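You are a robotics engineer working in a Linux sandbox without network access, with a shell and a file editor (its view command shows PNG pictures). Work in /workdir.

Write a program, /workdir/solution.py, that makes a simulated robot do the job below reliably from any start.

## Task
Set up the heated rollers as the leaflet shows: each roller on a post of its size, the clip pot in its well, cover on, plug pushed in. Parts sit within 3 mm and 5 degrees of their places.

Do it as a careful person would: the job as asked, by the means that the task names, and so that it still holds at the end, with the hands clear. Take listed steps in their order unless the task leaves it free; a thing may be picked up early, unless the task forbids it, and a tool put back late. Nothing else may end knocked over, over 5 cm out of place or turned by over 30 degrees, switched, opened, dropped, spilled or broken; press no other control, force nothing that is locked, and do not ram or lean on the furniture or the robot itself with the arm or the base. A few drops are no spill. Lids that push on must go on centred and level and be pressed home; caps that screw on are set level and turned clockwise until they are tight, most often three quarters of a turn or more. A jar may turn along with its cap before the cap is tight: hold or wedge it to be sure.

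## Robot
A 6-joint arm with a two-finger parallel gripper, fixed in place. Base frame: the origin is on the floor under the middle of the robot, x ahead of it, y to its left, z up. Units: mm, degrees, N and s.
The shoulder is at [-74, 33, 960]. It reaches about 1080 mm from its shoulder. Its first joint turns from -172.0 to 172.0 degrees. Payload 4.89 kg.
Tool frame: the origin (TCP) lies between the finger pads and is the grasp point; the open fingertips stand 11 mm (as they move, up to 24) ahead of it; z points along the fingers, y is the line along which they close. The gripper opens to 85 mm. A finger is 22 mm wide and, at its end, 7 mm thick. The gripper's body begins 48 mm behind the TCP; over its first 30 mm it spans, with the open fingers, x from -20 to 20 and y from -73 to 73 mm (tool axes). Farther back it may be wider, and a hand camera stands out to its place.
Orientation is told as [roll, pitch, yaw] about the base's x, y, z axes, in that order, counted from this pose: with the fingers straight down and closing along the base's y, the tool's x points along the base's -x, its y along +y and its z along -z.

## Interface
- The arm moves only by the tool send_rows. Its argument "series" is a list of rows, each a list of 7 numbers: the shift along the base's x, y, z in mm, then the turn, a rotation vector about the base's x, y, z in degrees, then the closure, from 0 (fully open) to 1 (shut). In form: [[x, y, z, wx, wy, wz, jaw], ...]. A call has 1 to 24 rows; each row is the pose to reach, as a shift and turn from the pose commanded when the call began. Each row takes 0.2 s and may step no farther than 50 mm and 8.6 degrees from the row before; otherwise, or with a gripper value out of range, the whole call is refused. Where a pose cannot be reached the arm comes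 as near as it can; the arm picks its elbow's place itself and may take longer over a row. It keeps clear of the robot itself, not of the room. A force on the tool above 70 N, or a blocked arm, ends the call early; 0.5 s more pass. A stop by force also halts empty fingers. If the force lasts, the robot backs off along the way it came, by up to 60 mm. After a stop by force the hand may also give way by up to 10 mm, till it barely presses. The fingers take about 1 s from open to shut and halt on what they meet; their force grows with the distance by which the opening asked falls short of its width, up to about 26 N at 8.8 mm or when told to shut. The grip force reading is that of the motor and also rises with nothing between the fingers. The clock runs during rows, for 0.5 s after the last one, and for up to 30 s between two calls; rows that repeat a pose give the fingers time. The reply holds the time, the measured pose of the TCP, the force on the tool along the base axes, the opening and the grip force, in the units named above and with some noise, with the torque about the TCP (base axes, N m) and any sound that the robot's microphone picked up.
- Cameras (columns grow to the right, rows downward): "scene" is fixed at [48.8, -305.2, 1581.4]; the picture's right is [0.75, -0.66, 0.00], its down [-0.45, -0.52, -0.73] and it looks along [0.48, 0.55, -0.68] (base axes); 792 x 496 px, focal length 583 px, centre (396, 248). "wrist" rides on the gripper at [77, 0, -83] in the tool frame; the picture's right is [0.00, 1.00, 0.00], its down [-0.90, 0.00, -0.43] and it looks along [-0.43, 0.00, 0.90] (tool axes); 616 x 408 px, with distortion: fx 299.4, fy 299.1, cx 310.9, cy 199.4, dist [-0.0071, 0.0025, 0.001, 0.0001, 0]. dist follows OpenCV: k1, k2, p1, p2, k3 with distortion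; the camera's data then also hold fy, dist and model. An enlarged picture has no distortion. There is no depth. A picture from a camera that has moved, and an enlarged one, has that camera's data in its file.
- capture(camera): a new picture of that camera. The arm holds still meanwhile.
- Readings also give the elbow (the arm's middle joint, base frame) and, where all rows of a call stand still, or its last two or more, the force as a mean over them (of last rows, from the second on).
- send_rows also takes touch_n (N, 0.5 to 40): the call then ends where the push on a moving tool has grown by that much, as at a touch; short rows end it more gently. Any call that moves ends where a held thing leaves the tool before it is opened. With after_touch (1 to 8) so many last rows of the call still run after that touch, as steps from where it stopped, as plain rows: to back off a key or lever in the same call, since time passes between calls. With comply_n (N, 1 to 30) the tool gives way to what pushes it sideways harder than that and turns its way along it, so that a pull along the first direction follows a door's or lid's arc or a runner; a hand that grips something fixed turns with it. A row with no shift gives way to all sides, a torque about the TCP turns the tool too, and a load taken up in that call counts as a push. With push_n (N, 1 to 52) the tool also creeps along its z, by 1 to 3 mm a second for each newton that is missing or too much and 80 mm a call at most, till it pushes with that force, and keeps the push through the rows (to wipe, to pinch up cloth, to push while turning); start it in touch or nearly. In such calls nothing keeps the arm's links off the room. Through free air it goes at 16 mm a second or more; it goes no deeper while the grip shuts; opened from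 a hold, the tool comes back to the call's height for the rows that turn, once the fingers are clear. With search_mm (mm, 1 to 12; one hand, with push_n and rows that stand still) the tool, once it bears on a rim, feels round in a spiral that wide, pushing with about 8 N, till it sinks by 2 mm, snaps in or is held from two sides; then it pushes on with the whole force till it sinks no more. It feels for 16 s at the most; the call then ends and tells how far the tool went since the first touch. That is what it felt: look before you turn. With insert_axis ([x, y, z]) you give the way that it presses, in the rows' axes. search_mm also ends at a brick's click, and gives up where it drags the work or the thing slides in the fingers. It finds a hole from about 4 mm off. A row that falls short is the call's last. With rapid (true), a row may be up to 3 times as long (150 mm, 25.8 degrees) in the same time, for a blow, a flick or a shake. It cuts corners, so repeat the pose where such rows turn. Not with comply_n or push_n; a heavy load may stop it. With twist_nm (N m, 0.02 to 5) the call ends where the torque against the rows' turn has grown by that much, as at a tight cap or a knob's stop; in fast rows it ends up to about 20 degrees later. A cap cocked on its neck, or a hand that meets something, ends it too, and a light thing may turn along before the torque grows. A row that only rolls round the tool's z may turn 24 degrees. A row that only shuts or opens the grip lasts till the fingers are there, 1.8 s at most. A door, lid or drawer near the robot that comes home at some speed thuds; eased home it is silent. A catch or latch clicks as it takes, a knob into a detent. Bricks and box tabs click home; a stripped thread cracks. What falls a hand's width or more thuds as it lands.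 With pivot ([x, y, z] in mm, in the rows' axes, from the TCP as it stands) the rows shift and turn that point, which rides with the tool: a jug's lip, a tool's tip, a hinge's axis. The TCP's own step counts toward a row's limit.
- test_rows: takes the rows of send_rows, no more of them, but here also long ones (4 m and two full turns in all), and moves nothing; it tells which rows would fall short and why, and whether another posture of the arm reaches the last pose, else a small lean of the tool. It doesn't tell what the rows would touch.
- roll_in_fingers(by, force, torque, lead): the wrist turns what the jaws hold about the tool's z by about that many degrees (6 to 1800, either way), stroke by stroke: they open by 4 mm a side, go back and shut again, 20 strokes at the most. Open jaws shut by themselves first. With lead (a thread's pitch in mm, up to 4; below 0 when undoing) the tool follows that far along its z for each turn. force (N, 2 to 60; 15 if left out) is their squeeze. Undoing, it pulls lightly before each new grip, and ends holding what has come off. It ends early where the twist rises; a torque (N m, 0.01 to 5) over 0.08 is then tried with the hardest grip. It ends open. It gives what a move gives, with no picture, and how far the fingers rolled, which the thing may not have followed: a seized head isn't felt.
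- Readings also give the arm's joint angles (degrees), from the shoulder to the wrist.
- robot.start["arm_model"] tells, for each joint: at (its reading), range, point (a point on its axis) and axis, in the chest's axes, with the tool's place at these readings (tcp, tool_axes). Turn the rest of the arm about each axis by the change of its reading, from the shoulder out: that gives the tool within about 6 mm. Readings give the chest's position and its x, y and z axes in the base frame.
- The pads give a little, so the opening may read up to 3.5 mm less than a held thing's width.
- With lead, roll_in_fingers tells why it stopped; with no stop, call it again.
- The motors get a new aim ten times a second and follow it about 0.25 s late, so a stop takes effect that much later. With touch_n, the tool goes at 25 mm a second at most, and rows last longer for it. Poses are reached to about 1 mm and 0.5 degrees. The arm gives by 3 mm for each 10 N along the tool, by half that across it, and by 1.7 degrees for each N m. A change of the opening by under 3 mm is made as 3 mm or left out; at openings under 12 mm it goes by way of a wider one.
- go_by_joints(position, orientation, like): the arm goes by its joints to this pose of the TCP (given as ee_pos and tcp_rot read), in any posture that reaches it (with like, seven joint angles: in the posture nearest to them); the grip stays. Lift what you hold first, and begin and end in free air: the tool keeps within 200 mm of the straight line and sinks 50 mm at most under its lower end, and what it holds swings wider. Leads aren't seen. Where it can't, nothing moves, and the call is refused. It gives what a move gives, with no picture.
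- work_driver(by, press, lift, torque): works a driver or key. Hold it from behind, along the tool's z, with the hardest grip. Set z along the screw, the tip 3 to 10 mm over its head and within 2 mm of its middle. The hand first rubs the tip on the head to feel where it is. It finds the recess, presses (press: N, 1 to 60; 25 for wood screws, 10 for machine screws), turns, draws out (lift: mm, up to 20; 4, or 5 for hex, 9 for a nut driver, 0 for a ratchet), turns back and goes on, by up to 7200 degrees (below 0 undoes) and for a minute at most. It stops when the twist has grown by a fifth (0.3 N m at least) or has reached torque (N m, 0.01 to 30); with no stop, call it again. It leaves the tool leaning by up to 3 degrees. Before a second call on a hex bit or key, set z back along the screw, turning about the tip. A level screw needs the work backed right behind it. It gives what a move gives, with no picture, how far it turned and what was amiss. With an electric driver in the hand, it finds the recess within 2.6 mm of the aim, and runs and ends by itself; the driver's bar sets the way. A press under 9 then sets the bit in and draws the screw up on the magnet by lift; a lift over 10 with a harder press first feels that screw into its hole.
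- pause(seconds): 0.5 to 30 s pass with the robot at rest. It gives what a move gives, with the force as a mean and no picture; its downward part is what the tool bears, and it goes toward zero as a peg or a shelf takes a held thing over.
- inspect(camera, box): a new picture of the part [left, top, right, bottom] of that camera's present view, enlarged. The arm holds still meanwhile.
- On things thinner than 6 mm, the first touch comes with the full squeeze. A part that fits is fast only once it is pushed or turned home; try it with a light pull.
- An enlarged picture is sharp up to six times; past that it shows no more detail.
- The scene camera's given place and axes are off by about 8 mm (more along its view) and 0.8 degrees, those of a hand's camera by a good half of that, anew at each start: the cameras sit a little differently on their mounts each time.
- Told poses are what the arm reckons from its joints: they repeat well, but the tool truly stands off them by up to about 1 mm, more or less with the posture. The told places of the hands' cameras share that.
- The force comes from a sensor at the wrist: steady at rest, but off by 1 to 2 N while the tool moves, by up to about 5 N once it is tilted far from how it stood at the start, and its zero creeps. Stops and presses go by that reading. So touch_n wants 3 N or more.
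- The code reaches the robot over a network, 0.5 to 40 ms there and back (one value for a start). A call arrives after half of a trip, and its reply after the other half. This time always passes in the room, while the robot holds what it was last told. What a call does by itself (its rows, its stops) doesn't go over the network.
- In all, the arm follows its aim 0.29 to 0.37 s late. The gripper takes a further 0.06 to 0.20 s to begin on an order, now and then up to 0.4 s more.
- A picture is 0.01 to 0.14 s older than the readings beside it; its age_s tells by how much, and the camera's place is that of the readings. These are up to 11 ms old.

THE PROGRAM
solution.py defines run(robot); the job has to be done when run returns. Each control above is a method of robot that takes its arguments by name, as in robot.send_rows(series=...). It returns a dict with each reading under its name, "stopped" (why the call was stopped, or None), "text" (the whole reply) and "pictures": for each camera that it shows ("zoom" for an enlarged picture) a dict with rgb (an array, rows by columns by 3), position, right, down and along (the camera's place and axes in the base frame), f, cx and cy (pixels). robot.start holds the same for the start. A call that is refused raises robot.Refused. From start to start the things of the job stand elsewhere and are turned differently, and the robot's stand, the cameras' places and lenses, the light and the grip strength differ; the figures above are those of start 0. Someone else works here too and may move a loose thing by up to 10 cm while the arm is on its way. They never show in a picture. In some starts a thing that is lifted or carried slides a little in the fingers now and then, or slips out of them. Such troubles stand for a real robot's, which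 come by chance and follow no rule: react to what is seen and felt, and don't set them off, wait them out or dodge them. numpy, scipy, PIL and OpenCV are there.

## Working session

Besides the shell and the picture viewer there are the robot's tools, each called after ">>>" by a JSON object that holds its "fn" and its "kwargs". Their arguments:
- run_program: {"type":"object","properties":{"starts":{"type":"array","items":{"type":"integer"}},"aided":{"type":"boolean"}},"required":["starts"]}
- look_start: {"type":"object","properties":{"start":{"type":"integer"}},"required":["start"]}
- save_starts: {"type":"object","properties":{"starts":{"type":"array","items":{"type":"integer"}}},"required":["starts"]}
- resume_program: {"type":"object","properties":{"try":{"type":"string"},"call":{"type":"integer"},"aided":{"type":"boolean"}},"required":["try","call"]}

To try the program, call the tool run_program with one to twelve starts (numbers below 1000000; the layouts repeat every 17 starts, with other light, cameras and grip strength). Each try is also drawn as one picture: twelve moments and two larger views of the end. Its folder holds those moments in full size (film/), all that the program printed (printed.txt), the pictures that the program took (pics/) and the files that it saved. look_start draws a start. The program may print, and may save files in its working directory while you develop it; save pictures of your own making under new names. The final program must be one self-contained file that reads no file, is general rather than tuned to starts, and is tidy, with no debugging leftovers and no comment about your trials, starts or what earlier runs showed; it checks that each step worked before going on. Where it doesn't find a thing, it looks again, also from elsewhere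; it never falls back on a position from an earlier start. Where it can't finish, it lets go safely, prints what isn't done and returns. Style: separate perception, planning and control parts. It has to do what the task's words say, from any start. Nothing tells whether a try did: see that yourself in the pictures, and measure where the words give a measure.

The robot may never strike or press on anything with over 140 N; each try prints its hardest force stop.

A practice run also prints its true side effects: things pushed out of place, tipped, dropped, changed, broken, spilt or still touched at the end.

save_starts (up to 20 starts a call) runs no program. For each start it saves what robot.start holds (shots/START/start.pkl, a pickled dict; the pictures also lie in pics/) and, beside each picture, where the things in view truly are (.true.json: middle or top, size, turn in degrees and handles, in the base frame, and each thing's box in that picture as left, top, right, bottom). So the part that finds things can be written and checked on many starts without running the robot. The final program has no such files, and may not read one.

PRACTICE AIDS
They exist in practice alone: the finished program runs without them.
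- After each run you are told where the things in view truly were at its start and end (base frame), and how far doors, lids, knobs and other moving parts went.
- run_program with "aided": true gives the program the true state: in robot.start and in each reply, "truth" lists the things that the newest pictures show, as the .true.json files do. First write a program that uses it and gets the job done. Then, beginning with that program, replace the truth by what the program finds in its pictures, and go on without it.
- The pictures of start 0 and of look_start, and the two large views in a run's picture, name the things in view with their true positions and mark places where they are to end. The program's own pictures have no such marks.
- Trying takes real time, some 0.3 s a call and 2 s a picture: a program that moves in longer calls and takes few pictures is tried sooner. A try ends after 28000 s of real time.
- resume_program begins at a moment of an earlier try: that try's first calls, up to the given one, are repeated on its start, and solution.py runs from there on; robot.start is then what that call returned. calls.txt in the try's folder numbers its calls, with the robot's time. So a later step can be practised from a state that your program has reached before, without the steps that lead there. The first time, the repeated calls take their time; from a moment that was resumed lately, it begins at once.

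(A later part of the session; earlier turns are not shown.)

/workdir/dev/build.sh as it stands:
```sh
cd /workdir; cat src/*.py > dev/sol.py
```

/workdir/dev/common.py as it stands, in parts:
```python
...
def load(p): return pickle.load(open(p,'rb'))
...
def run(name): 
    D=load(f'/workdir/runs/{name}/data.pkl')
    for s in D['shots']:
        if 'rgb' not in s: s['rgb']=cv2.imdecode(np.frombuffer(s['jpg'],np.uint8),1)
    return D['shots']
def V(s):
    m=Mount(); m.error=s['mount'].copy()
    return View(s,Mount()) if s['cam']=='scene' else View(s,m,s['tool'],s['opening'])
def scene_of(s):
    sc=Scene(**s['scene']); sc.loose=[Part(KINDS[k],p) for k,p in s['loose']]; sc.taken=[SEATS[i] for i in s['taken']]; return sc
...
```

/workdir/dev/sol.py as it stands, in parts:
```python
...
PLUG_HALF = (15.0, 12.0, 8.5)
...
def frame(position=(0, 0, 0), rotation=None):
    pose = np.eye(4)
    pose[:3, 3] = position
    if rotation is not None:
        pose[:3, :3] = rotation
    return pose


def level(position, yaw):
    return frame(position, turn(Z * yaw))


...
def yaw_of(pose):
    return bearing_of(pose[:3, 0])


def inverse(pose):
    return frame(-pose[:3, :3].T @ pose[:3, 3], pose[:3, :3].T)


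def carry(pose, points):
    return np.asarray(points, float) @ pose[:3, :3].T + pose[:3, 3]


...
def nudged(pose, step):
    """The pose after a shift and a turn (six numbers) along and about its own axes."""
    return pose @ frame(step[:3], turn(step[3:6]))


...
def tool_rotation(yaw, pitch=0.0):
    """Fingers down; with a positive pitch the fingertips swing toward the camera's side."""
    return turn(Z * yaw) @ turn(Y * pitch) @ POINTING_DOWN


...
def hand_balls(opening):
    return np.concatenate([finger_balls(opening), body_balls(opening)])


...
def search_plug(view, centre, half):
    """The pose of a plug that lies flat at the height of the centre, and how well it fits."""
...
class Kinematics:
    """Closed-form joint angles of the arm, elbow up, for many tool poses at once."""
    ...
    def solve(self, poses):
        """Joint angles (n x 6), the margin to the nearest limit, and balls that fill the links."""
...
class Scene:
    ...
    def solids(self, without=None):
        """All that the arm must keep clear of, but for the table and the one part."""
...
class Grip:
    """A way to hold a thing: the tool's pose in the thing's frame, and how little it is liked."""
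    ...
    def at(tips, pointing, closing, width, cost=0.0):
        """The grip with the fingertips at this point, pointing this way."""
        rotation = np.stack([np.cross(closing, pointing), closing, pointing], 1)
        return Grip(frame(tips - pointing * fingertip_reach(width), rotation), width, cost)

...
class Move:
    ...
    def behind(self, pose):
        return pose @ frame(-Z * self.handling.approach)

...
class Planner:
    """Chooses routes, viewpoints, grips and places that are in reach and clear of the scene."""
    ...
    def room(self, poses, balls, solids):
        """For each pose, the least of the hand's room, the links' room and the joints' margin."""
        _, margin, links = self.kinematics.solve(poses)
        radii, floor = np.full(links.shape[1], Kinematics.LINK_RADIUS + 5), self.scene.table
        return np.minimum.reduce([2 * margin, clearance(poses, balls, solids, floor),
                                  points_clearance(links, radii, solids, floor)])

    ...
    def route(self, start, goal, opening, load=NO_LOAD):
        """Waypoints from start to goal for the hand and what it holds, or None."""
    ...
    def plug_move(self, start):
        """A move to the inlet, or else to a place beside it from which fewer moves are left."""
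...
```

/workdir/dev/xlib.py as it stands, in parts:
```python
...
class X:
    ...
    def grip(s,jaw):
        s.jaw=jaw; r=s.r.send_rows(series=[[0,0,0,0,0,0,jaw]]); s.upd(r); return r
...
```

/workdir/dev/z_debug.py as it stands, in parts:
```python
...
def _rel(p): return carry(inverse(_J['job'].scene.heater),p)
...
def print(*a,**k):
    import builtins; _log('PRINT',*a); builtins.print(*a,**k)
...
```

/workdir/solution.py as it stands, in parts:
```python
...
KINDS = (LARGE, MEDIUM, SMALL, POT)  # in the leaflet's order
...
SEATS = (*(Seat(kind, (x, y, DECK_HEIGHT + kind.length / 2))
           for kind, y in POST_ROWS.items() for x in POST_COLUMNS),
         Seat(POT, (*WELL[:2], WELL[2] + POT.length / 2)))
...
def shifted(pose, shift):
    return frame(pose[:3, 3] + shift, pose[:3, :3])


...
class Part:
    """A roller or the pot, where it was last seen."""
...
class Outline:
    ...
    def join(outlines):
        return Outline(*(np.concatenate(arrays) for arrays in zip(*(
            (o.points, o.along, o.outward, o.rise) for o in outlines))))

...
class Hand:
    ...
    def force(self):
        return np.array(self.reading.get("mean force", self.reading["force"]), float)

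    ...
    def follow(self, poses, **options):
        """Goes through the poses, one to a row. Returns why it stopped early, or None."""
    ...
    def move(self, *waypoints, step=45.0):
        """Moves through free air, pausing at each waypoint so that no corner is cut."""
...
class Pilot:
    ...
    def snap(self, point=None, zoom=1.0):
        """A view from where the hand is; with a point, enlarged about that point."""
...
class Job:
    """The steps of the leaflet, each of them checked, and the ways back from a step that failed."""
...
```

```bash
cd /workdir && cat dev/common.py dev/z_debug.py && cat dev/t_plan.py && cat dev/ed.py dev/dig.py dev/show.py
```

```text
import os,glob,pickle,time,subprocess
subprocess.run(['bash','/workdir/dev/build.sh'])
from sol import *
np.set_printoptions(precision=2,suppress=True,linewidth=170)
DS=sorted(glob.glob('/workdir/runs/00[89]_start*/data.pkl'),key=lambda p:int(p.split('start')[1].split('/')[0])%17)
def num(p): return int(p.split('start')[1].split('/')[0])
def load(p): return pickle.load(open(p,'rb'))
def mk(s,mount):
    if s['cam']=='scene': return View(s,Mount())
    if 'tool' in s: return View(s,mount,s['tool'],s['opening'])
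    return View(s,mount,frame(s['p'],s['R']),s['width'])
def u8(v): return np.ascontiguousarray(np.clip(v.image,0,255).astype(np.uint8))
def dots(im,px,c=(255,0,0),r=8):
    for u in np.reshape(px,(-1,2)):
        if np.abs(u).max()<5000: cv2.circle(im,tuple(np.int32(u*16).tolist()),r,c,-1,cv2.LINE_AA,4)
    return im
def sheet(ims,cols,out='/workdir/pics/a.png',sc=1):
    h=max(i.shape[0] for i in ims); w=max(i.shape[1] for i in ims); W=np.zeros((h*-(-len(ims)//cols),w*cols,3),np.uint8)
    for k,i in enumerate(ims): W[k//cols*h:k//cols*h+i.shape[0],k%cols*w:k%cols*w+i.shape[1]]=i if i.ndim==3 else i[...,None]
    if sc!=1: W=cv2.resize(W,None,fx=sc,fy=sc,interpolation=cv2.INTER_AREA if sc<1 else cv2.INTER_CUBIC)
    cv2.imwrite(out,W[...,::-1])
def trueH(i):
    import json
    T=json.load(open(f'/workdir/shots/{i}/pics/000_scene.true.json'))['things']; pl=[t for t in T if 'plug' in t['name']][0]
    return level([*pl['centre'][:2],740],pl['yaw']-180)@frame([-220,-149.3,0])
def run(name): 
    D=load(f'/workdir/runs/{name}/data.pkl')
    for s in D['shots']:
        if 'rgb' not in s: s['rgb']=cv2.imdecode(np.frombuffer(s['jpg'],np.uint8),1)
    return D['shots']
def V(s):
    m=Mount(); m.error=s['mount'].copy()
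    return View(s,Mount()) if s['cam']=='scene' else View(s,m,s['tool'],s['opening'])
def scene_of(s):
    sc=Scene(**s['scene']); sc.loose=[Part(KINDS[k],p) for k,p in s['loose']]; sc.taken=[SEATS[i] for i in s['taken']]; return sc
def draw(v,outline_of,pose,im=None,c=(255,0,0),r=8):
    im=u8(v) if im is None else im
    return dots(im,v.project(carry(pose,outline_of(v,pose).points)),c,r)


# ---- development only: logging
import pickle as _pk, time as _time, traceback as _tb, sys as _sys
np.set_printoptions(precision=1, suppress=True, linewidth=200)
_LOG=[]; _SHOTS=[]; _J={}
def _log(*a):
    j=_J.get('job'); t=j.hand.reading['time'] if j else 0
    _LOG.append(f"{t:6.1f} "+' '.join(str(x) for x in a))
def _truth(name,near):
    L=[t for t in (_J.get('truth') or []) if name.split()[0] in t['name']]
    return min(L,key=lambda t:np.linalg.norm(np.array(t['centre'])-near)) if L else None
def _err(name,c):
    t=_truth(name,c)
    return '' if t is None else f"err{c-np.array(t['centre'])} ttilt {t['tilt']}"
def _rel(p): return carry(inverse(_J['job'].scene.heater),p)
def _wrap(cls,name,after=None,before=None):
    f=getattr(cls,name)
    def g(self,*a,**k):
        if before: before(self,*a,**k)
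        r=f(self,*a,**k)
        if after: after(self,r,*a,**k)
        return r
    setattr(cls,name,g)
def _picture(self,camera='wrist',box=None):
    r=self.robot.capture(camera=camera) if box is None else self.robot.inspect(camera=camera,box=[int(v) for v in box])
    p=r['pictures']['zoom' if box is not None else camera]
    if r.get('truth'): _J['truth']=r['truth']
    fr=[f.name for f in _tb.extract_stack()[:-1] if f.name not in('g','snap','look_at','look_from_front','<listcomp>','look_round')][-1]
    j=_J['job']; sc=j.scene; mv=j.pilot.held
    s={k:v for k,v in p.items() if k!='rgb'}
    s.update(jpg=cv2.imencode('.webp',p['rgb'],[cv2.IMWRITE_WEBP_QUALITY,97])[1].tobytes(),tag=fr,cam=camera,tool=self.pose,opening=self.opening,truth=r.get('truth'),time=self.reading['time'],mount=j.pilot.mount.error.copy(),
      scene=dict(heater=sc.heater,leaflet=sc.leaflet,mat=sc.mat,loose_cover=sc.loose_cover,loose_plug=sc.loose_plug,covered=sc.covered),loose=[(KINDS.index(q.kind),q.pose) for q in sc.loose],taken=[SEATS.index(x) for x in sc.taken],held=mv and (mv.handling.name,mv.grip.tool,mv.target))
    _SHOTS.append(s); _log(f'#{len(_SHOTS)-1}',fr)
    return p
Hand.picture=_picture
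_fit=fit_outline
def fit_outline(views,outline_of,pose,leeway,reaches,pivot=None):
    r=_fit(views,outline_of,pose,leeway,reaches,pivot)
    who=_sys._getframe(1).f_code.co_name; who2=_sys._getframe(2).f_code.co_name
    if who in('sight_thing','cover_is_on','plug_is_in') or who2 in('track_heater','confirm_part'):
        base=pose if pivot is None else pivot; d=inverse(base)@r[0]@inverse(pose)@base
        _log('   fit',who if who not in('fit_heater','fit_part') else who2,d[:3,3],turn_vector(d[:3,:3]),f'share {r[1]:.2f}')
    return r
_held=fit_held
def fit_held(v,o,e,sw):
    p,sh=_held(v,o,e,sw); piv=v.tool@frame(Z*12); d=inverse(piv)@p@inverse(e)@piv
    _log('   fit held',d[:3,3],turn_vector(d[:3,:3]),f'share {sh:.2f}'); return p,sh
Job.MOST_TROUBLES=6
_stray=stray_colour
def stray_colour(*a):
    r=_stray(*a)
    if r>20: _log('   stray',round(r))
    return r
_verdict=verdict_on
def verdict_on(part,*a):
    r=_verdict(part,*a)
    if r is False: _log('   verdict no',part.kind.name,_rel(part.centre))
    return r
def _sent(self,r,rows,**k):
    if k or r: _log('   send',len(rows),k,(r or '')[:60],'F',self.force,_rel(self.pose[:3,3]),[l for l in self.reading['text'].splitlines() if 'heard' in l] or '')
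    elif 'heard' in self.reading['text']: _log('   ',[l for l in self.reading['text'].splitlines() if 'heard' in l])
_wrap(Hand,'send',_sent)
def _parts(self,r,*a,**k):
    sc=self.scene; _log('survey: taken',len(sc.taken),'missing',[sc.missing(k) for k in KINDS],'mat',None if sc.mat is None else _rel(sc.mat[:3,3]),'leaf',None if sc.leaflet is None else _rel(sc.leaflet[:3,3]),'H',sc.heater[:3,3],round(yaw_of(sc.heater),2),'mount',self.pilot.mount.error)
    for q in sc.loose: _log('     ',q.kind.name,_rel(q.centre),round(q.tilt),f'{q.score:.2f}',round(q.top_evidence) if q.top_evidence<1e9 else '',_err(q.kind.name,q.centre))
_wrap(Scout,'survey',_parts)
def _ex(self,r,part):
    q=self.scene.loose[-1] if self.scene.loose else part; _log('examined',q.kind.name,_rel(q.centre),'axis',q.axis@self.scene.heater[:3,:3],round(q.tilt),f'{q.score:.2f}',round(q.top_evidence),'moved',q.centre-part.centre,_err(q.kind.name,q.centre))
_wrap(Scout,'examine',_ex)
_wrap(Scout,'sight_part',lambda s,q,part:_log('   sighted',q.centre-part.centre,f'{q.score:.2f}',_err(q.kind.name,q.centre)))
_wrap(Job,'take',lambda s,r,m:_log('   took',s.hand.opening),lambda s,m:_log('TAKE',m.handling.name,_rel(m.origin[:3,3]),'home' if m.home else 'aside',_rel(m.target[:3,3]),'slant',round(m.grip.slant),'tilt',round(angle_between(m.pick[:3,2],-Z)),f'cost {m.cost:.1f}'))
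def _relz(s,m):
    d=inverse(m.place)@s.hand.pose; _log('   release, off',d[:3,3],turn_vector(d[:3,:3]))
_wrap(Job,'release',None,_relz)
_run=run
def print(*a,**k):
    import builtins; _log('PRINT',*a); builtins.print(*a,**k)
def run(robot):
    init=Job.__init__
    def keep(self,r): init(self,r); _J['job']=self
    Job.__init__=keep; t0=_time.time()
    try: _run(robot)
    except Exception: _log(_tb.format_exc()); print(_tb.format_exc()[-600:])
    finally:
        _log('real',round(_time.time()-t0),'cpu',round(_time.process_time()))
        open('log.txt','w').write('\n'.join(_LOG)+'\n'); _pk.dump(dict(shots=_SHOTS,start={k:v for k,v in robot.start.items() if k not in('pictures',)}),open('data.pkl','wb'))
from common import *
import json,sys
KN={'large':LARGE,'mediu':MEDIUM,'small':SMALL,'clip ':POT}
C=pickle.load(open('cal.pkl','rb'))
def scene_of(p):
    D=load(p); m=Mount(); m.error=C[p][1]; H=C[p][0]; S={s['tag']:s for s in D['shots']}
    vs=[mk(S[k],m) for k in('h0','h1','h2','s0','s1','s2','c0')]
    sc=Scene(H,find_leaflet(vs[:6],H),find_mat(vs[3:6],H),search_cover(vs[6],carry(H,(330,0,0)),300)[0],H@level((220,155.4,8.5),-90))
    zone=carry(H,lattice(range(-600,150,8),range(-320,320,8),(16,38,62,90,120)))
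    allv=vs[3:6]
    for k in KINDS:
        for q in find_parts(k,allv,k.count,sc.parts,zone,H[2,3]):
            if q.tilt>6:
                cl=[mk(s,m) for s in D['shots'] if s['tag']=='close']; q=resolve_part(k,allv+cl,q.pose)
            sc.add(q)
    return sc,D['start'],inverse(vs[0].tool)@vs[0].told
import os
if not os.path.exists('scenes.pkl'):
    out={}
    for p in DS:
        sc,st,cam=scene_of(p); out[num(p)%17]=(dict(heater=sc.heater,leaflet=sc.leaflet,mat=sc.mat,loose_cover=sc.loose_cover,loose_plug=sc.loose_plug),[(KINDS.index(q.kind),q.pose) for q in sc.loose],{k:v for k,v in st.items() if k not in('pictures','truth')},cam)
    pickle.dump(out,open('scenes.pkl','wb'))
SC=pickle.load(open('scenes.pkl','rb'))
for lay,(d,parts,st,cam) in SC.items():
    if sys.argv[1:] and str(lay) not in sys.argv[1:]: continue
    sc=Scene(**d,loose=[Part(KINDS[k],P) for k,P in parts]); K=Kinematics(st); pl=Planner(K,cam,sc); pose=frame(st['ee_pos'],POINTING_DOWN); log=[]; t0=time.time()
    def do(mv,tag):
        global pose
        r1=pl.route(pose,mv.behind(mv.pick),mv.opening)
        if mv.part: sc.loose.remove(mv.part)
        if tag=='cover': sc.loose_cover=None

        r2=pl.route(mv.above(mv.pick),mv.above(mv.place),mv.grip.width,mv.load); pose=mv.behind(mv.place)
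        tl=lambda P:round(angle_between(P[:3,2],-Z))
        log.append(f"{tag}{'' if mv.home else '*'}[{round(mv.grip.slant)},{tl(mv.pick)},{tl(mv.place)},w{mv.grip.width:.0f} c{mv.cost:.1f} r{'X' if r1 is None else len(r1)}{'X' if r2 is None else len(r2)}]")
    for k in KINDS:
        n=0
        while sc.free_seats(k) and n<10:
            n+=1; mv=pl.next_part_move(pose,k)
            if mv is None: log.append('NONE'); break
            do(mv,mv.part.kind.name[0]); sc.add(Part(mv.part.kind,mv.target))
    mv=pl.cover_move(pose)
    if mv: do(mv,'cover')
    else: log.append('NOCOVER')
    sc.covered=True
    for n in range(4):
        mv=pl.plug_move(pose)
        if not mv: log.append('NOPLUG'); break
        do(mv,"plug"); log.append(str((inverse(sc.heater)@mv.target)[:2,3].round())+str(round(yaw_of(inverse(sc.heater)@mv.target)))); sc.loose_plug=mv.target
        if mv.home: break
    print(lay,round(time.time()-t0,1),' '.join(log))
def sub(path,old,new,count=1):
    path='/workdir/'+path
    s=open(path).read(); assert old in s,(path,old); open(path,'w').write(s.replace(old,new,count))
def between(path,a,b,new):
    path='/workdir/'+path
    s=open(path).read(); i=s.index(a); j=s.index(b,i+1) if b else len(s); open(path,'w').write(s[:i]+new+s[j:])
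import sys,glob,re,numpy as np
np.set_printoptions(precision=1,suppress=True)
for f in sorted(glob.glob(f'/workdir/runs/{sys.argv[1]}*/log.txt')):
    L=open(f).read().splitlines(); o=[]
    def vec(l,k=0): return np.array(re.findall(r'\[([^\]]*)\]',l)[k].split(),float)
    for key in ('fit held','track_heater','confirm_part','sight_thing','cover_is_on'):
        R=[l for l in L if key in l and 'share' in l]
        if R: o.append(f"{key.split()[-1][:7]} {min(float(l.split()[-1]) for l in R):.2f}/{max(np.linalg.norm(vec(l)) for l in R):.1f}")
    R=[l for l in L if 'sighted' in l]; o.append(f"sight {min(float(re.search(r'] ([0-9.]+)',l)[1]) for l in R):.2f}")
    P=[l for l in L if 'plug_is_in' in l and 'share' in l]; o.append('plug '+' '.join(f"{l.split()[-1]}/{np.linalg.norm(vec(l)):.1f}" for l in P))
    print(f.split('/')[-2],' '.join(o),'aside',sum('aside' in l for l in L),'search',sum('search_mm' in l for l in L),'slides',[round(float(np.linalg.norm(vec(l))),1) for l in L if 'fit held' in l and np.linalg.norm(vec(l))>3],'stray',[l.split()[-1] for l in L if 'stray' in l],L[-1].split(None,1)[1])
    for l in L:
        if ('PRINT' in l and 'Done' not in l) or 'Error' in l or ('heard' in l and 'snap' not in l): print('     ',l[:150])
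import sys,pickle,os,cv2,numpy as np
S=pickle.load(open(f'/workdir/runs/{sys.argv[1]}/data.pkl','rb'))['shots']; cols=int(sys.argv[2]); sc=float(os.environ.get('SC',1))
ims=[]
for i in map(int,sys.argv[3:]):
    im=cv2.imdecode(np.frombuffer(S[i]['jpg'],np.uint8),1)
    im=cv2.resize(im,None,fx=sc,fy=sc,interpolation=cv2.INTER_AREA if sc<1 else cv2.INTER_CUBIC)
    cv2.putText(im,f"{i} {S[i]['tag']}",(3,12),0,0.4,(255,0,0),1); ims.append(im)
h=max(i.shape[0] for i in ims); w=max(i.shape[1] for i in ims); W=np.zeros((h*-(-len(ims)//cols),w*cols,3),np.uint8)
for k,i in enumerate(ims): W[k//cols*h:k//cols*h+i.shape[0],k%cols*w:k%cols*w+i.shape[1]]=i
cv2.imwrite('/workdir/pics/a.png',W[...,::-1])
```

```bash
cd /workdir && cat src/b_geometry.py
```

```text
# ======================================================================================
# Geometry
# ======================================================================================

X, Y, Z = np.eye(3)


def unit(v):
    v = np.asarray(v, float)
    return v / np.maximum(np.linalg.norm(v, axis=-1, keepdims=True), 1e-12)


def angle_between(a, b):
    return math.degrees(math.acos(np.clip(unit(a) @ unit(b), -1, 1)))


def wrap(angle):
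    return (angle + 180) % 360 - 180


def ramp(value, nought, one):
    return np.clip((value - nought) / (one - nought), 0, 1)


def turn(vector):
    """The rotation matrix of a rotation vector in degrees."""
    return Rotation.from_rotvec(np.radians(vector)).as_matrix()


def turn_vector(rotation):
    return np.degrees(Rotation.from_matrix(rotation).as_rotvec())


def turn_onto(a, b):
    """The least rotation that takes direction a to direction b."""
    axis = np.cross(a, b)
    if np.linalg.norm(axis) < 1e-9:
        axis = np.cross(a, X if abs(a[0]) < 0.9 else Y)
    return turn(unit(axis) * angle_between(a, b))


def frame(position=(0, 0, 0), rotation=None):
    pose = np.eye(4)
    pose[:3, 3] = position
    if rotation is not None:
        pose[:3, :3] = rotation
    return pose


def level(position, yaw):
    return frame(position, turn(Z * yaw))


def bearing_of(direction):
    return math.degrees(math.atan2(direction[1], direction[0]))


def yaw_of(pose):
    return bearing_of(pose[:3, 0])


def inverse(pose):
    return frame(-pose[:3, :3].T @ pose[:3, 3], pose[:3, :3].T)


def carry(pose, points):
    return np.asarray(points, float) @ pose[:3, :3].T + pose[:3, 3]


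def shifted(pose, shift):
    return frame(pose[:3, 3] + shift, pose[:3, :3])


def nudged(pose, step):
    """The pose after a shift and a turn (six numbers) along and about its own axes."""
    return pose @ frame(step[:3], turn(step[3:6]))


def gap(a, b):
    """The distance and the angle between two poses."""
    return (np.linalg.norm(a[:3, 3] - b[:3, 3]),
            np.linalg.norm(turn_vector(a[:3, :3].T @ b[:3, :3])))


def ring(radius, height=0.0, count=24):
    a = np.arange(count) * 2 * np.pi / count
    return np.stack([radius * np.cos(a), radius * np.sin(a), np.full(count, float(height))], 1)


def lattice(xs, ys, zs):
    return np.array(list(itertools.product(xs, ys, zs)), float)


POINTING_DOWN = np.diag([-1.0, 1.0, -1.0])


def tool_rotation(yaw, pitch=0.0):
    """Fingers down; with a positive pitch the fingertips swing toward the camera's side."""
    return turn(Z * yaw) @ turn(Y * pitch) @ POINTING_DOWN


def fingertip_reach(opening):
    """How far the fingertips stand ahead of the TCP."""
    return math.sqrt(57 ** 2 - (opening / 2 - 5.5) ** 2) - 32.4


def finger_balls(opening):
    """Points on the two fingers, as rows of x, y, z and radius in the tool's frame."""
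    inner, tip = opening / 2, fingertip_reach(opening)
    across = np.linspace(-11, 11, 5)
    points = np.concatenate([
        lattice(across, (inner, inner + 7.5), (tip,)),
        lattice(across, (inner, inner + 14.5), tip - np.linspace(6.5, 38, 5)),
        lattice((-11, 11), (inner + 7,), tip - np.linspace(6.5, 38, 5))])
    points = np.concatenate([points, points * (1, -1, 1)])
    return np.column_stack([points, np.zeros(len(points))])


def body_balls(opening):
    """Balls that fill the linkages, the palm, the housing and the hand camera."""
    inner, tip = opening / 2, fingertip_reach(opening)
    balls = []

    def bar(start, end, xs, radius, count):
        for t, x, sign in itertools.product(np.linspace(0, 1, count), xs, (1, -1)):
            y, z = np.add(start, t * np.subtract(end, start))
            balls.append((x, sign * y, z, radius))

    bar((inner + 8, tip - 45), (13, -80), (-13, 0, 13), 7, 4)
    bar((inner + 25, tip - 51), (58 + inner / 10, -68 - inner / 2), (-8, 8), 7.5, 5)
    bar((inner + 17, tip - 47), (inner + 17, tip - 47), (-8, 8), 7, 1)
    bar((8, -60), (32, -80), (-9, 9), 12, 3)
    balls += [(*p, 12) for p in ring(29, -100, 12)]
    balls += [(0, 0, z, 43) for z in (-130, -160)]
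    balls += [(82, 0, -100, 25), (55, 0, -115, 14), (-43, 9, -103, 20), (-43, -9, -103, 20)]
    return np.array(balls, float)


def hand_balls(opening):
    return np.concatenate([finger_balls(opening), body_balls(opening)])


@dataclass(eq=False)
class Box:
    pose: np.ndarray
    half: tuple

    @property
    def extent(self):
        return float(np.linalg.norm(self.half))

    def distance(self, points):
        q = np.abs((points - self.pose[:3, 3]) @ self.pose[:3, :3]) - self.half
        return np.linalg.norm(np.maximum(q, 0), axis=-1) + np.minimum(q.max(-1), 0)

    def corners(self, margin=0.0):
        return carry(self.pose, lattice(*[(1, -1)] * 3) * np.add(self.half, margin))


@dataclass(eq=False)
class Cylinder:
    pose: np.ndarray
    radius: float
    length: float

    @property
    def extent(self):
        return math.hypot(self.radius, self.length / 2)

    def distance(self, points):
        q = (points - self.pose[:3, 3]) @ self.pose[:3, :3]
        out = np.hypot(q[..., 0], q[..., 1]) - self.radius
        over = np.abs(q[..., 2]) - self.length / 2
        return (np.hypot(np.maximum(out, 0), np.maximum(over, 0))
                + np.minimum(np.maximum(out, over), 0))

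    def corners(self, margin=0.0):
        return carry(self.pose, np.concatenate([
            ring(self.radius + margin, end * (self.length / 2 + margin)) for end in (1, -1)]))


@dataclass(eq=False)
class Part:
    """A roller or the pot, where it was last seen."""
    kind: Kind
    pose: np.ndarray
    score: float = 1.0  # the share of its outline that was found
    top_evidence: float = math.inf  # the area (mm²) that told its top from its bottom
    examined: bool = False  # from close by

    @property
    def centre(self):
        return self.pose[:3, 3]

    @property
    def axis(self):
        return self.pose[:3, 2]

    @property
    def top(self):
        return self.centre + self.axis * self.kind.length / 2

    @property
    def tilt(self):
        return angle_between(self.axis, Z)

    @property
    def plainly_standing(self):
        return self.tilt < 1 and self.score > 0.5 and self.top_evidence > 150

    @property
    def solid(self):
        return Cylinder(self.pose, self.kind.radius, self.kind.length)


def axis_frame(centre, axis):
    return frame(centre, turn_onto(Z, unit(axis)))


def cover_shell(pose):
    return Box(pose @ frame(Z * COVER_HEIGHT / 2), (*COVER_HALF, COVER_HEIGHT / 2))


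def cover_handle(pose):
    return Box(pose @ frame(Z * (COVER_HEIGHT + HANDLE_HALF[2])), HANDLE_HALF)
```

```bash
cd /workdir/dev && cat > t5.py <<'E'
from common import *
S=run('012_start177'); st=load('/workdir/runs/012_start177/data.pkl')['start']
K=Kinematics(st)
for i in (58,60,63,64,66):
    s=S[i]; sc=scene_of(s); v=V(s); cam=inverse(v.tool)@v.told
    pl=Planner(K,cam,sc); 
    place=carry(sc.heater,(220,110,0)) if sc.loose_plug is None else sc.loose_plug[:3,3]-Z*8.5
    pose,share=search_plug(v,place,170)
    print(i,s['tag'],share,carry(inverse(sc.heater),pose[:3,3]),yaw_of(inverse(sc.heater)@pose),K.solve(s['tool'][None])[0])
    if share<0.6: continue
    sc.loose_plug=pose
    mv=pl.plug_move(s['tool'])
    goal=mv.behind(mv.pick)
    print(' home',mv.home,mv.grip.slant,mv.cost,K.solve(np.stack([goal,mv.pick]))[:2], pl.room(np.stack([goal,mv.pick]),hand_balls(mv.opening),sc.solids()), pl.room(np.stack([goal,mv.pick]),hand_balls(85),sc.solids()))
    print(' route',pl.route(s['tool'],goal,85) is not None,pl.route(s['tool'],goal,mv.opening) is not None)
E
python3 t5.py
```

```text
58 find_plug 0.9605263157894737 [220.34 154.77   8.5 ] -90.24715994193062 [[ -48.1    69.31   24.25  109.21  111.91 -126.5 ]]
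 home False 29.999999999999993 17.31865587330214 (array([[-60.66,  75.07,  27.35, 118.2 ,  64.15, -57.05],
       [-59.77,  80.29,  20.72, 117.2 ,  64.4 , -56.1 ]]), array([15.35,  8.72])) [8.35 8.08] [ 5.02 12.14]
 route False False
60 find_plug 0.9824561403508771 [220.07 155.5    8.5 ] -89.78646573797542 [[ -49.52   64.19   31.22  119.72  101.15 -156.83]]
 home False 29.999999999999993 17.569002067392596 (array([[-60.71,  75.1 ,  27.26, 118.08,  64.12, -57.18],
       [-59.82,  80.33,  20.62, 117.09,  64.36, -56.23]]), array([15.26,  8.62])) [8.72 8.08] [ 5.39 12.46]
 route True TrueTraceback (most recent call last):
  File "/workdir/dev/t5.py", line 9, in <module>
    print(i,s['tag'],share,carry(inverse(sc.heater),pose[:3,3]),yaw_of(inverse(sc.heater)@pose),K.solve(s['tool'][None])[0])
                                                    ~~~~^^^^^^
TypeError: 'NoneType' object is not subscriptable
```

```bash
cd /workdir && python3 dev/show.py 012_start177 2 58 62 63 64 && cat src/c4_things.py
```

```text
def cover_outline(view, pose):
    """The handle and the clear shell, without what is seen too flatly to show."""
    eye = carry(inverse(pose), view.eye)
    handle = Outline.box(Z * (COVER_HEIGHT + HANDLE_HALF[2]), HANDLE_HALF, 3.0, BRIGHTER, eye, 2.5)
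    shell = Outline.box(Z * COVER_HEIGHT / 2, (*np.subtract(COVER_HALF, 0.5), COVER_HEIGHT / 2), 3.3,
                        LESS_VIOLET, eye, 12.0, 10.0)
    end_on = np.abs((unit(eye - handle.points) * handle.along).sum(1)) > 0.96
    return Outline.join([handle.only(~end_on), shell.only(unit(eye - shell.points)[:, 2] > 0.3)])


def search_cover(view, centre, half):
    """The pose of a cover that stands level at the height of the centre, and how well it fits."""
    plan = Plan(centre, half, 3.0)
    edge = plan.slopes(view, lightness(view), centre[2] + COVER_HEIGHT + HANDLE_HALF[2] + 4, 0.25)
    rim = Plan(centre, half, 3.0).slopes(
        view, cv2.GaussianBlur(warmth(view), (0, 0), 3), centre[2] + COVER_HEIGHT * 0.7, 0.05)
    handle = Outline.rectangle(np.zeros(3), np.add(HANDLE_HALF[:2], 1), 3, BRIGHTER, 5.0)
    shell = Outline.rectangle(np.zeros(3), np.add(COVER_HALF, 3), 14, WARMER, 25.0)

    def score_at(pose):
        return (plan.along_outline(edge, handle.moved(pose))
                + plan.along_outline(rim, shell.moved(pose)))

    fits = [fit_outline([view], cover_outline, pose, (8, 8, 0, 0, 0, 5), (6, 4, 2, 1.5))
            for pose, _ in plan.best(score_at, range(0, 180, 4), centre[2], 4, 30.0)]
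    return max(fits, key=lambda fit: fit[1])


def search_tilted_cover(views, centre):
    """The pose of a cover that may rest on other things, and how well it fits."""
    fits = []
    for height in (0, 25, 50, 75, 100):
        pose, _ = search_cover(views[0], centre + Z * height, 200)
        fits.append(fit_outline(views, cover_outline, pose, (15, 15, 15, 8, 8, 6),
                                (20, 12, 8, 5, 3, 2, 1.5), cover_handle(pose).pose))
    return max(fits, key=lambda fit: fit[1])


def plug_outline(view, pose, with_nose=True):
    eye = carry(inverse(pose), view.eye)
    body = Outline.box(np.zeros(3), PLUG_HALF, 2.8, BRIGHTER, eye, 1.5)
    nose = Outline.box(X * (PLUG_HALF[0] + NOSE_LENGTH - NOSE_HALF[0]), NOSE_HALF, 2.8, BRIGHTER,
                       eye, 1.5)
    at_end = np.abs(body.outward[:, 0]) > 0.3
    joined = np.where(body.points[:, 0] > 0, NOSE_HALF[1] + 2, 6.5)
    return Outline.join([body.only(~at_end | (np.abs(body.points[:, 1]) > joined)),
                         nose.only((nose.outward[:, 0] > -0.3) & with_nose)])


def search_plug(view, centre, half):
    """The pose of a plug that lies flat at the height of the centre, and how well it fits."""
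    plan = Plan(centre, half, 2.0)
    light, seen = plan.draw(view, lightness(view), centre[2] + PLUG_HALF[2] + 2)
    dark = (np.tanh((cv2.blur(light, (41, 41)) - light - 0.4) / 0.2) * seen)[..., None]
    inside = np.concatenate([lattice((-11, -4, 4, 11), (-8, 0, 8), (0,)),
                             lattice((20, 25), (-5, 0, 5), (0,)), lattice((-20, -27), (0,), (0,))])
    outside = np.concatenate([lattice((-10, 0, 10), (-19, 19), (0,)),
                              lattice((-25, 26), (-14, 14), (0,)),
                              lattice((36, 42), (-5, 0, 5), (0,)), lattice((-28,), (-9, 9), (0,))])
    points = np.concatenate([inside, outside])
    weights = np.repeat([1.0, -1.0], [len(inside), len(outside)])[:, None]
    found = plan.best(lambda pose: plan.gather(dark, carry(pose, points), weights),
                      range(0, 360, 6), centre[2] + PLUG_HALF[2], 3, 30.0)
    fits = [fit_outline([view], plug_outline, pose @ frame(X * along), (4, 4, 0, 0, 0, 6),
                        (4, 3, 2, 1.5))
            for pose, score in found if score > 0.55 for along in (0, 3, -3, 6, -6)]
    return max(fits, key=lambda fit: fit[1], default=(None, 0.0))


def find_mat(views, heater):
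    """The mat beyond the heater's end, or None."""
    outline = Outline.rectangle(Z * MAT_HEIGHT / 2, MAT_HALF, 8, WARMER, 40.0)
    poses = poses_about(heater @ frame((-320, 30, 0)), span(100, 10), span(120, 10), span(44, 4))
    scores = contrast_across(views, warmth, outline, poses, 10.0, 0.2)

    def silhouette_of(view, pose):
        return Outline.box(Z * MAT_HEIGHT / 2, (*MAT_HALF, MAT_HEIGHT / 2), 1.0, WARMER,
                           carry(inverse(pose), view.eye), 10.0, 6.0)

    pose, share = fit_outline(views, silhouette_of, poses[scores.argmax()], (10, 10, 0, 0, 0, 5),
                              (8, 5, 3, 2))
    return pose if scores.max() > 0.3 else None


def leaflet_corners():
    width, height = LEAFLET_SIZE
    up = turn(-X * LEAFLET_LEAN) @ Z * height
    return np.array([-X * width / 2, X * width / 2, X * width / 2 + up, -X * width / 2 + up])


def find_leaflet(views, heater):
    """The leaflet that stands behind the heater, or None."""
    corners = leaflet_corners()
    outline = Outline.join([
        Outline.line(0.95 * a + 0.05 * b, 0.05 * a + 0.95 * b, unit((a + b) / 2 - corners.mean(0)),
                     -Z, count)
        for a, b, count in zip(corners, np.roll(corners, -1, 0), (12, 8, 4, 8))])
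    poses = poses_about(heater @ frame((-20, 250, 0)), span(120, 8), span(90, 6), span(20, 2))
    scores = contrast_across(views, lambda view: 0.3 * -lightness(view) + warmth(view), outline,
                             poses, 8.0, 0.25)
    pose, share = fit_outline(views, lambda view, pose: outline, poses[scores.argmax()],
                              (8, 8, 0, 1.5, 0, 3), (6, 4, 2))
    return pose if scores.max() > 0.3 else None


def toward_expected(view, seen, expected, anchor, height_weight):
    """The seen pose moved along the line of sight, where one view is least sure, toward the
    expected one. The weight tells how well the height was known beside the place."""
    ray, weights = unit(anchor - view.eye), np.array([1, 1, height_weight])
    apart = anchor - carry(seen @ inverse(expected), anchor)
    return shifted(seen, ray * np.clip(apart * weights @ ray / (ray * weights @ ray), -3, 3))


def fit_held(view, outline_of, expected, swing):
    """The pose of a thing in the fingers, and how well it fits. It may have slid down or swung."""
    pads = view.tool @ frame(Z * 12)
    fits = [fit_outline([view], outline_of, shifted(expected, -Z * slide),
                        (3, 0.4, 3, 0.07 * swing, swing, 0.3), (7, 4, 2, 1.5), pads)
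            for slide in (0, 3, -3, 6, 9, 12, 16, 20)]
    pose, share = max(fits, key=lambda fit: fit[1])
    return toward_expected(view, pose, expected, pads[:3, 3], 0.05), share
```

View /workdir/pics/a.png

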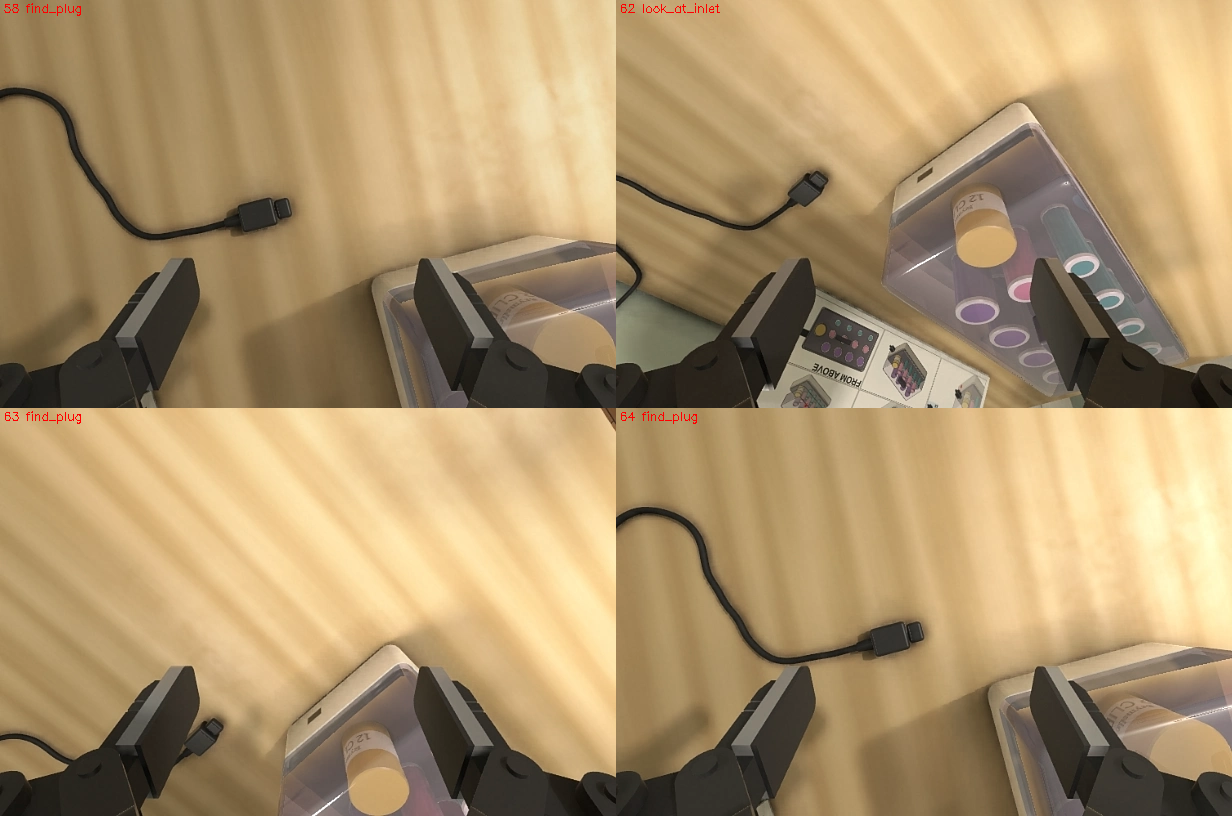

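```bash
cd /workdir/dev && cat > t5.py <<'E'
from common import *
S=run('012_start177'); st=load('/workdir/runs/012_start177/data.pkl')['start']
K=Kinematics(st); print(vars(K))
for i in (58,60,64,66,74):
    s=S[i]; sc=scene_of(s); v=V(s); cam=inverse(v.tool)@v.told
    pl=Planner(K,cam,sc); 
    place=carry(sc.heater,(220,110,0))
    pose,share=search_plug(v,place,170)
    print(i,s['tag'],share,carry(inverse(sc.heater),pose[:3,3]),yaw_of(inverse(sc.heater)@pose))
print('heater',sc.heater[:3,3],yaw_of(sc.heater),'robot in heater frame',carry(inverse(sc.heater),K.origin))
for p in ((220,155,8),(160,30,24),(178,30,24),(225,-40,8),(220,110,8)): print(p,np.linalg.norm((carry(sc.heater,p)-K.origin)[:2]))
SC=pickle.load(open('scenes.pkl','rb'))
for lay,(d,parts,st,cam) in sorted(SC.items()):
    K=Kinematics(st); H=d['heater']
    print(lay,carry(inverse(H),K.origin),[round(np.linalg.norm((carry(H,p)-K.origin)[:2])) for p in ((220,155,8),(178,30,24))])
E
python3 t5.py; python3 t_plan.py 2>&1 | sed 's/.*cover/cover/'
```

```text
{'origin': array([ 60. ,  -0.1, 959.9]), 'upper_arm': np.float64(424.9870008537398), 'forearm': np.float64(392.02779223881635), 'offset': np.float64(134.02004), 'hand': np.float64(242.04284), 'wrist': np.float64(100.05351530580542)}
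58 find_plug 0.9605263157894737 [220.34 154.77   8.5 ] -90.24715994193062
60 find_plug 0.9824561403508771 [220.07 155.51   8.5 ] -89.79619646446454
64 find_plug 0.9726027397260274 [203.71 145.24   8.5 ] -90.09569830471833
66 find_plug 0.9473684210526315 [203.25 145.23   8.5 ] -89.09041831049744
74 find_plug 0.9473684210526315 [203.4 145.6   8.5] -89.35018472416013
heater [ 604.9  -490.11  741.54] -90.06799797422983 robot in heater frame [-489.36 -545.48  218.36]
(220, 155, 8) 996.9256278635509
(160, 30, 24) 867.6653278480172
(178, 30, 24) 881.2173942490292
(225, -40, 8) 875.1103620377794
(220, 110, 8) 965.8378467119184
0 [ 309.73 -494.98  220.18] [656, 541]
1 [   9.66 -544.57  220.44] [731, 599]
2 [  60.08 -593.78  219.36] [766, 635]
3 [ 309.67 -495.21  219.83] [656, 541]
4 [ 310.18 -494.67  220.15] [656, 541]
5 [ 159.61 -495.02  219.96] [653, 525]
6 [ 159.8  -494.1   220.11] [652, 524]
7 [-490.59 -545.53  220.42] [998, 882]
8 [ 210.37 -493.7   219.75] [649, 525]
9 [  10.24 -544.73  219.6 ] [730, 599]
10 [ 309.43 -494.43  220.05] [656, 541]
11 [ 210.81 -493.65  219.78] [649, 525]
12 [ -97.2  -612.62  220.15] [831, 699]
14 [ 260.58 -594.82  219.02] [751, 630]
16 [ 360.33 -493.94  220.26] [664, 555]
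cover[0,0,0,w16 c3.7 r12] plug[20,20,20,w24 c12.2 r21] [160.  30.]180
cover[0,0,0,w16 c2.9 r12] plug[20,20,20,w24 c11.8 r21] [160.  30.]180
cover[0,0,0,w16 c3.1 r12] plug[20,20,20,w24 c12.0 r41] [160.  30.]180
cover[0,0,0,w16 c3.6 r12] plug[20,20,20,w24 c12.2 r21] [160.  30.]180
cover[0,0,0,w16 c2.9 r12] plug[20,20,20,w24 c12.2 r21] [160.  30.]180
cover[0,0,0,w16 c3.8 r12] plug[20,20,20,w24 c11.8 r21] [160.  30.]180
cover[0,0,0,w16 c3.0 r12] plug[20,20,20,w24 c11.8 r21] [160.  30.]180
cover[50,50,50,w16 c10.7 r12] plug*[30,30,30,w24 c17.6 r43] [225. -40.]-90 plug[8,8,8,w24 c15.5 r11] [160.  30.]180
cover[0,0,0,w16 c3.0 r12] plug[20,20,20,w24 c11.8 r21] [160.  30.]180
cover[0,0,0,w16 c3.7 r12] plug[20,20,20,w24 c12.0 r21] [160.  30.]180
cover[0,0,0,w16 c2.9 r12] plug[20,20,20,w24 c12.2 r21] [160.  30.]180
cover[0,0,0,w16 c3.8 r12] plug[20,20,20,w24 c11.8 r21] [160.  30.]180
cover[0,0,0,w16 c3.3 r12] plug[15,15,15,w24 c12.3 r21] [160.  30.]180
cover[0,0,0,w16 c3.7 r12] plug[20,20,20,w24 c11.9 r21] [160.  30.]180
cover[0,0,0,w16 c2.4 r12] plug[20,20,20,w24 c11.9 r21] [160.  30.]180
```

```bash
cd /workdir/dev && cat > t6.py <<'E'
from common import *
S=run('012_start177'); st=load('/workdir/runs/012_start177/data.pkl')['start']
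K=Kinematics(st); s=S[61]; sc=scene_of(s); v=V(s); cam=inverse(v.tool)@v.told; pl=Planner(K,cam,sc)
def grip(yaw,lean,back=1.5,height=2.5):
    _, closing, pointing = tool_rotation(yaw, lean if yaw else -lean).T
    tips = np.array([-back, 0, height - PLUG_HALF[2] + 11 * abs(pointing[0])])
    return Grip.at(tips, pointing, closing, 24)
leans=np.arange(-45,31,2.5)
def rng(P,yaw,w=30):
    poses=np.stack([P@grip(yaw,l).tool for l in leans])
    ok=(pl.room(poses,hand_balls(w),sc.solids())>1.5)&(pl.room(frame(Z*24)@poses,hand_balls(w),sc.solids())>1.5)
    return f"{leans[ok].min():5.0f}..{leans[ok].max():3.0f}" if ok.any() else '    --    '
for gy in (180,0):
    print('grip yaw',gy,'pick',rng(sc.loose_plug,gy),'seat',rng(sc.plug_seat,gy,24),'runup',rng(nudged(sc.plug_seat,(-18,0,0,0,0,0)),gy,24))
    for yaw in (180,200,220,245,270):
        print(' yaw',yaw)
        for y in (60,30,0,-20,-40):
            print('  y',y,*[f"{x}:"+rng(sc.heater@level((x,y,8.5),yaw),gy) for x in (185,200,215,230,245,260)])
E
python3 t6.py; grep -n "" ../runs/012_start177/calls.txt | awk -F: '$0 ~ /39[0-9]\.|40[0-9]\./' | tail -22 | cut -c1-200; ls ../runs/012_start177
```

```text
grip yaw 180 pick   -32..-28 seat    10.. 12 runup     --    
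 yaw 180
  y 60 185:    --     200:    --     215:    --     230:    --     245:    --     260:    --    
  y 30 185:    --     200:    --     215:    --     230:    --     245:    --     260:    --    
  y 0 185:    --     200:    --     215:    --     230:    --     245:    --     260:   -2.. -2
  y -20 185:    --     200:    --     215:    --     230:    --     245:    --     260:   -2..  0
  y -40 185:    --     200:    --     215:    --     230:    --     245:    5..  5 260:   -2..  2
 yaw 200
  y 60 185:    --     200:    --     215:    --     230:    --     245:    --     260:    --    
  y 30 185:    --     200:    --     215:    --     230:    --     245:    --     260:    --    
  y 0 185:    --     200:    --     215:    --     230:    --     245:    --     260:   -5.. -2
  y -20 185:    --     200:    --     215:    --     230:    --     245:    2..  2 260:   -5..  0
  y -40 185:    --     200:    --     215:    --     230:    8..  8 245:    2..  5 260:   -5..  2
 yaw 220
  y 60 185:    --     200:    --     215:    --     230:    --     245:    --     260:  -18..-12
  y 30 185:    --     200:    --     215:    --     230:    --     245:   -5.. -5 260:  -18.. -8
  y 0 185:    --     200:    --     215:    --     230:    2..  2 245:   -5..  0 260:  -18.. -2
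  y -20 185:    --     200:    --     215:    --     230:    2..  5 245:   -8..  2 260:  -35..  0
  y -40 185:    --     200:    --     215:  -12.. 10 230:  -22..  8 245:  -30..  5 260:  -45..  2
 yaw 245
  y 60 185:    --     200:    --     215:   -5.. -5 230:  -28.. -8 245:  -38..-10 260:  -45..-12
  y 30 185:    --     200:    --     215:   -5..  0 230:  -28.. -2 245:  -42.. -5 260:  -45.. -8
  y 0 185:    --     200:    --     215:   -5..  5 230:  -28..  2 245:  -45..  0 260:  -45.. -2
  y -20 185:    --     200:    --     215:   -5..  8 230:  -28..  5 245:  -45..  2 260:  -45..  0
  y -40 185:    --     200:    --     215:   -5.. 10 230:  -28..  8 245:  -45..  5 260:  -45..  2
 yaw 270
  y 60 185:    --     200:    --     215:  -45.. -5 230:  -45..-10 245:  -45..-12 260:  -45..-18
  y 30 185:    --     200:    --     215:  -45..  2 230:  -45.. -2 245:  -45.. -8 260:  -45..-10
  y 0 185:    --     200:    --     215:  -45..  8 230:  -45..  5 245:  -45..  0 260:  -45.. -5
  y -20 185:    --     200:    --     215:  -45.. 12 230:  -45..  8 245:  -45..  5 260:  -45..  0
  y -40 185:    --     200:  -45..-45 215:  -45.. 15 230:  -45.. 12 245:  -45..  8 260:  -45..  5
grip yaw 0 pick   -32..-28 seat     8.. 12 runup     5..  8
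 yaw 180
  y 60 185:    --     200:    --     215:    --     230:  -10.. -8 245:  -18..-10 260:  -22..-15
  y 30 185:    --     200:    5..  5 215:   -2..  0 230:  -10.. -2 245:  -18.. -5 260:  -22.. -8
  y 0 185:   10.. 12 200:    5..  8 215:   -2..  5 230:  -10..  2 245:  -18..  0 260:  -25.. -2
  y -20 185:   10.. 15 200:    5.. 12 215:   -2..  8 230:  -10..  5 245:  -18..  2 260:  -25..  0
  y -40 185:   10.. 18 200:    5.. 15 215:   -2.. 10 230:  -10..  8 245:  -18..  5 260:  -25..  2
 yaw 200
  y 60 185:    --     200:    --     215:    --     230:  -10.. -8 245:  -18..-10 260:  -22..-12
  y 30 185:    --     200:    --     215:   -2..  0 230:    --     245:    --     260:    --    
  y 0 185:    --     200:    --     215:    --     230:    --     245:    --     260:    --    
  y -20 185:    --     200:    --     215:    --     230:    --     245:    --     260:    --    
  y -40 185:    --     200:    --     215:    --     230:    --     245:    --     260:    --    
 yaw 220
  y 60 185:    --     200:    --     215:    --     230:    --     245:    --     260:    --    
  y 30 185:    --     200:    --     215:    --     230:    --     245:    --     260:  -28.. -8
  y 0 185:    --     200:    --     215:   -5..  0 230:  -15..  2 245:  -25..  0 260:  -35.. -2
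  y -20 185:    --     200:    2.. 10 215:   -5..  8 230:  -15..  5 245:  -25..  2 260:  -35..  0
  y -40 185:   10.. 15 200:    2.. 12 215:   -5.. 10 230:  -15..  8 245:  -30..  5 260:  -45..  2
 yaw 245
  y 60 185:    --     200:    --     215:   -5.. -5 230:  -28.. -8 245:  -38..-10 260:  -45..-12
  y 30 185:    --     200:    --     215:   -5..  0 230:  -28.. -2 245:  -42.. -5 260:  -45.. -8
  y 0 185:    --     200:    --     215:   -5..  5 230:  -28..  2 245:  -45..  0 260:  -45.. -2
  y -20 185:    --     200:    --     215:   -5..  8 230:  -28..  5 245:  -45..  2 260:  -45..  0
  y -40 185:    --     200:    --     215:   -5.. 10 230:  -28..  8 245:  -45..  5 260:  -45..  2
 yaw 270
  y 60 185:    --     200:    --     215:  -45.. -5 230:  -45..-10 245:  -45..-12 260:  -45..-18
  y 30 185:    --     200:    --     215:  -45..  2 230:  -45.. -2 245:  -45.. -8 260:  -45..-10
  y 0 185:    --     200:    --     215:  -45..  8 230:  -45..  5 245:  -45..  0 260:  -45.. -5
  y -20 185:    --     200:    --     215:  -45.. 12 230:  -45..  8 245:  -45..  5 260:  -45..  0
  y -40 185:    --     200:  -45..-45 215:  -45.. 15 230:  -45.. 12 245:  -45..  8 260:  -45..  5
224:224 391.3 s send_rows
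225:225 393.2 s send_rows
226:226 393.2 s capture
227:227 395.0 s send_rows
228:228 397.3 s send_rows
229:229 398.8 s send_rows
230:230 399.8 s send_rows
231:231 402.5 s send_rows
232:232 404.8 s send_rows
233:233 405.8 s send_rows
234:234 406.9 s send_rows
calls.txt
data.pkl
film
film.png
log.txt
pics
printed.txt
solution.py
```

```bash
cd /workdir/dev && cat > mkres.py <<'E'
# usage: mkres.py RUN SHOT BODYFILE -> solution.py that restores the job's state as at that shot, then runs BODYFILE's exp(job, robot)
import sys,pickle,base64,zlib,glob
run,i,body=sys.argv[1],int(sys.argv[2]),sys.argv[3]
D=pickle.load(open(f'/workdir/runs/{run}/data.pkl','rb')); s=dict(D['shots'][i]); s.pop('truth',None)
w=[dict(x) for x in D['shots'] if x['cam']=='wrist' and x['f']<400][0]; w.pop('truth',None)
st={k:v for k,v in D['start'].items() if k!='truth'}
s.pop('jpg')
def plain(o):
    import numpy as np
    if isinstance(o,np.ndarray): return ('__a',o.tolist())
    if isinstance(o,np.generic): return o.item()
    if isinstance(o,dict): return {k:plain(v) for k,v in o.items()}
    if isinstance(o,(list,tuple)): return [plain(v) for v in o]
    return o
blob=base64.b64encode(zlib.compress(pickle.dumps(plain((s,w,st))))).decode()
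src=''.join(open(f).read() for f in sorted(glob.glob('/workdir/src/*.py')))+open('/workdir/dev/z_debug.py').read()
src+=f'''
import base64 as _b, zlib as _z, types as _ty
def _un(o):
    if isinstance(o,tuple) and o and o[0]=='__a': return np.array(o[1])
    if isinstance(o,dict): return {{k:_un(v) for k,v in o.items()}}
    if isinstance(o,list): return [_un(v) for v in o]
    return o
_S,_W,_ST=_un(_pk.loads(_z.decompress(_b.b64decode("{blob}"))))
def _run(robot):
    _W['rgb']=cv2.imdecode(np.frombuffer(_W['jpg'],np.uint8),1)
    st=dict(_ST); st['pictures']={{'wrist':_W}}
    job=Job(_ty.SimpleNamespace(start=st,Refused=robot.Refused))
    job.planner.camera=inverse(_W['tool'])@job.pilot.lens.told
    job.hand.robot=robot; job.hand.reading=robot.start; job.pilot.mount.error=_S['mount']
    sc=job.scene
    for k,v in _S['scene'].items(): setattr(sc,k,v)
    sc.loose=[Part(KINDS[k],p) for k,p in _S['loose']]; sc.taken=[SEATS[i] for i in _S['taken']]
    job.begun=True
    exp(job,robot)
'''+open(body).read()
open('/workdir/solution.py','w').write(src)
E
cat > x1.py <<'E'
def exp(job,robot):
    hand=job.hand; sc=job.scene; hand.closure=1.0
    rest=sc.heater@level((225,-40,8.5),270)
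    g0=inverse(rest)@hand.pose; print('grip',g0[:3,3],g0[:3,2],g0[:3,0])
    def tr(tag):
        v=job.pilot.snap()
        for t in _J.get('truth') or []:
            if 'plug' in t['name']: print(tag,_rel(np.array(t['centre'])),t['tilt'],t['yaw'])
    tr('start')
    yaw=180 if g0[0,0]>0 else 0
    _, closing, pointing = tool_rotation(yaw, 7.5 if yaw else -7.5).T
    g1=Grip.at(np.array([-1.5,0,3.0-8.5+11*abs(pointing[0])]),pointing,closing,24).tool
    print('new',g1[:3,3],g1[:3,2],g1[:3,0])
    hand.move(shifted(hand.pose,Z*25)); goal=rest@g1
    hand.move(shifted(goal,Z*25)); tr('up')
    for dz in (20,17,14,11,8,6,4,2,0,-2,-4,-6):
        r=hand.follow([shifted(goal,Z*dz)]*3)
        print(dz,r,(inverse(goal)@hand.pose)[:3,3],hand.force,hand.reading['ft_torque'],hand.opening)
        if dz in(14,8,2): tr('mid')
        if hand.pose[2,3]<goal[2,3]+0.5 or abs(hand.force[2])>42: break
    tr('down')
    hand.move(shifted(goal,Z*20)); tr('lifted')
E
python3 mkres.py 012_start177 61 x1.py; cd ..; python3 -c "import ast;ast.parse(open('solution.py').read())"; ls -la solution.py
```

```text
-rw-r--r-- 1 agent agent 189585 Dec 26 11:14 solution.py
```

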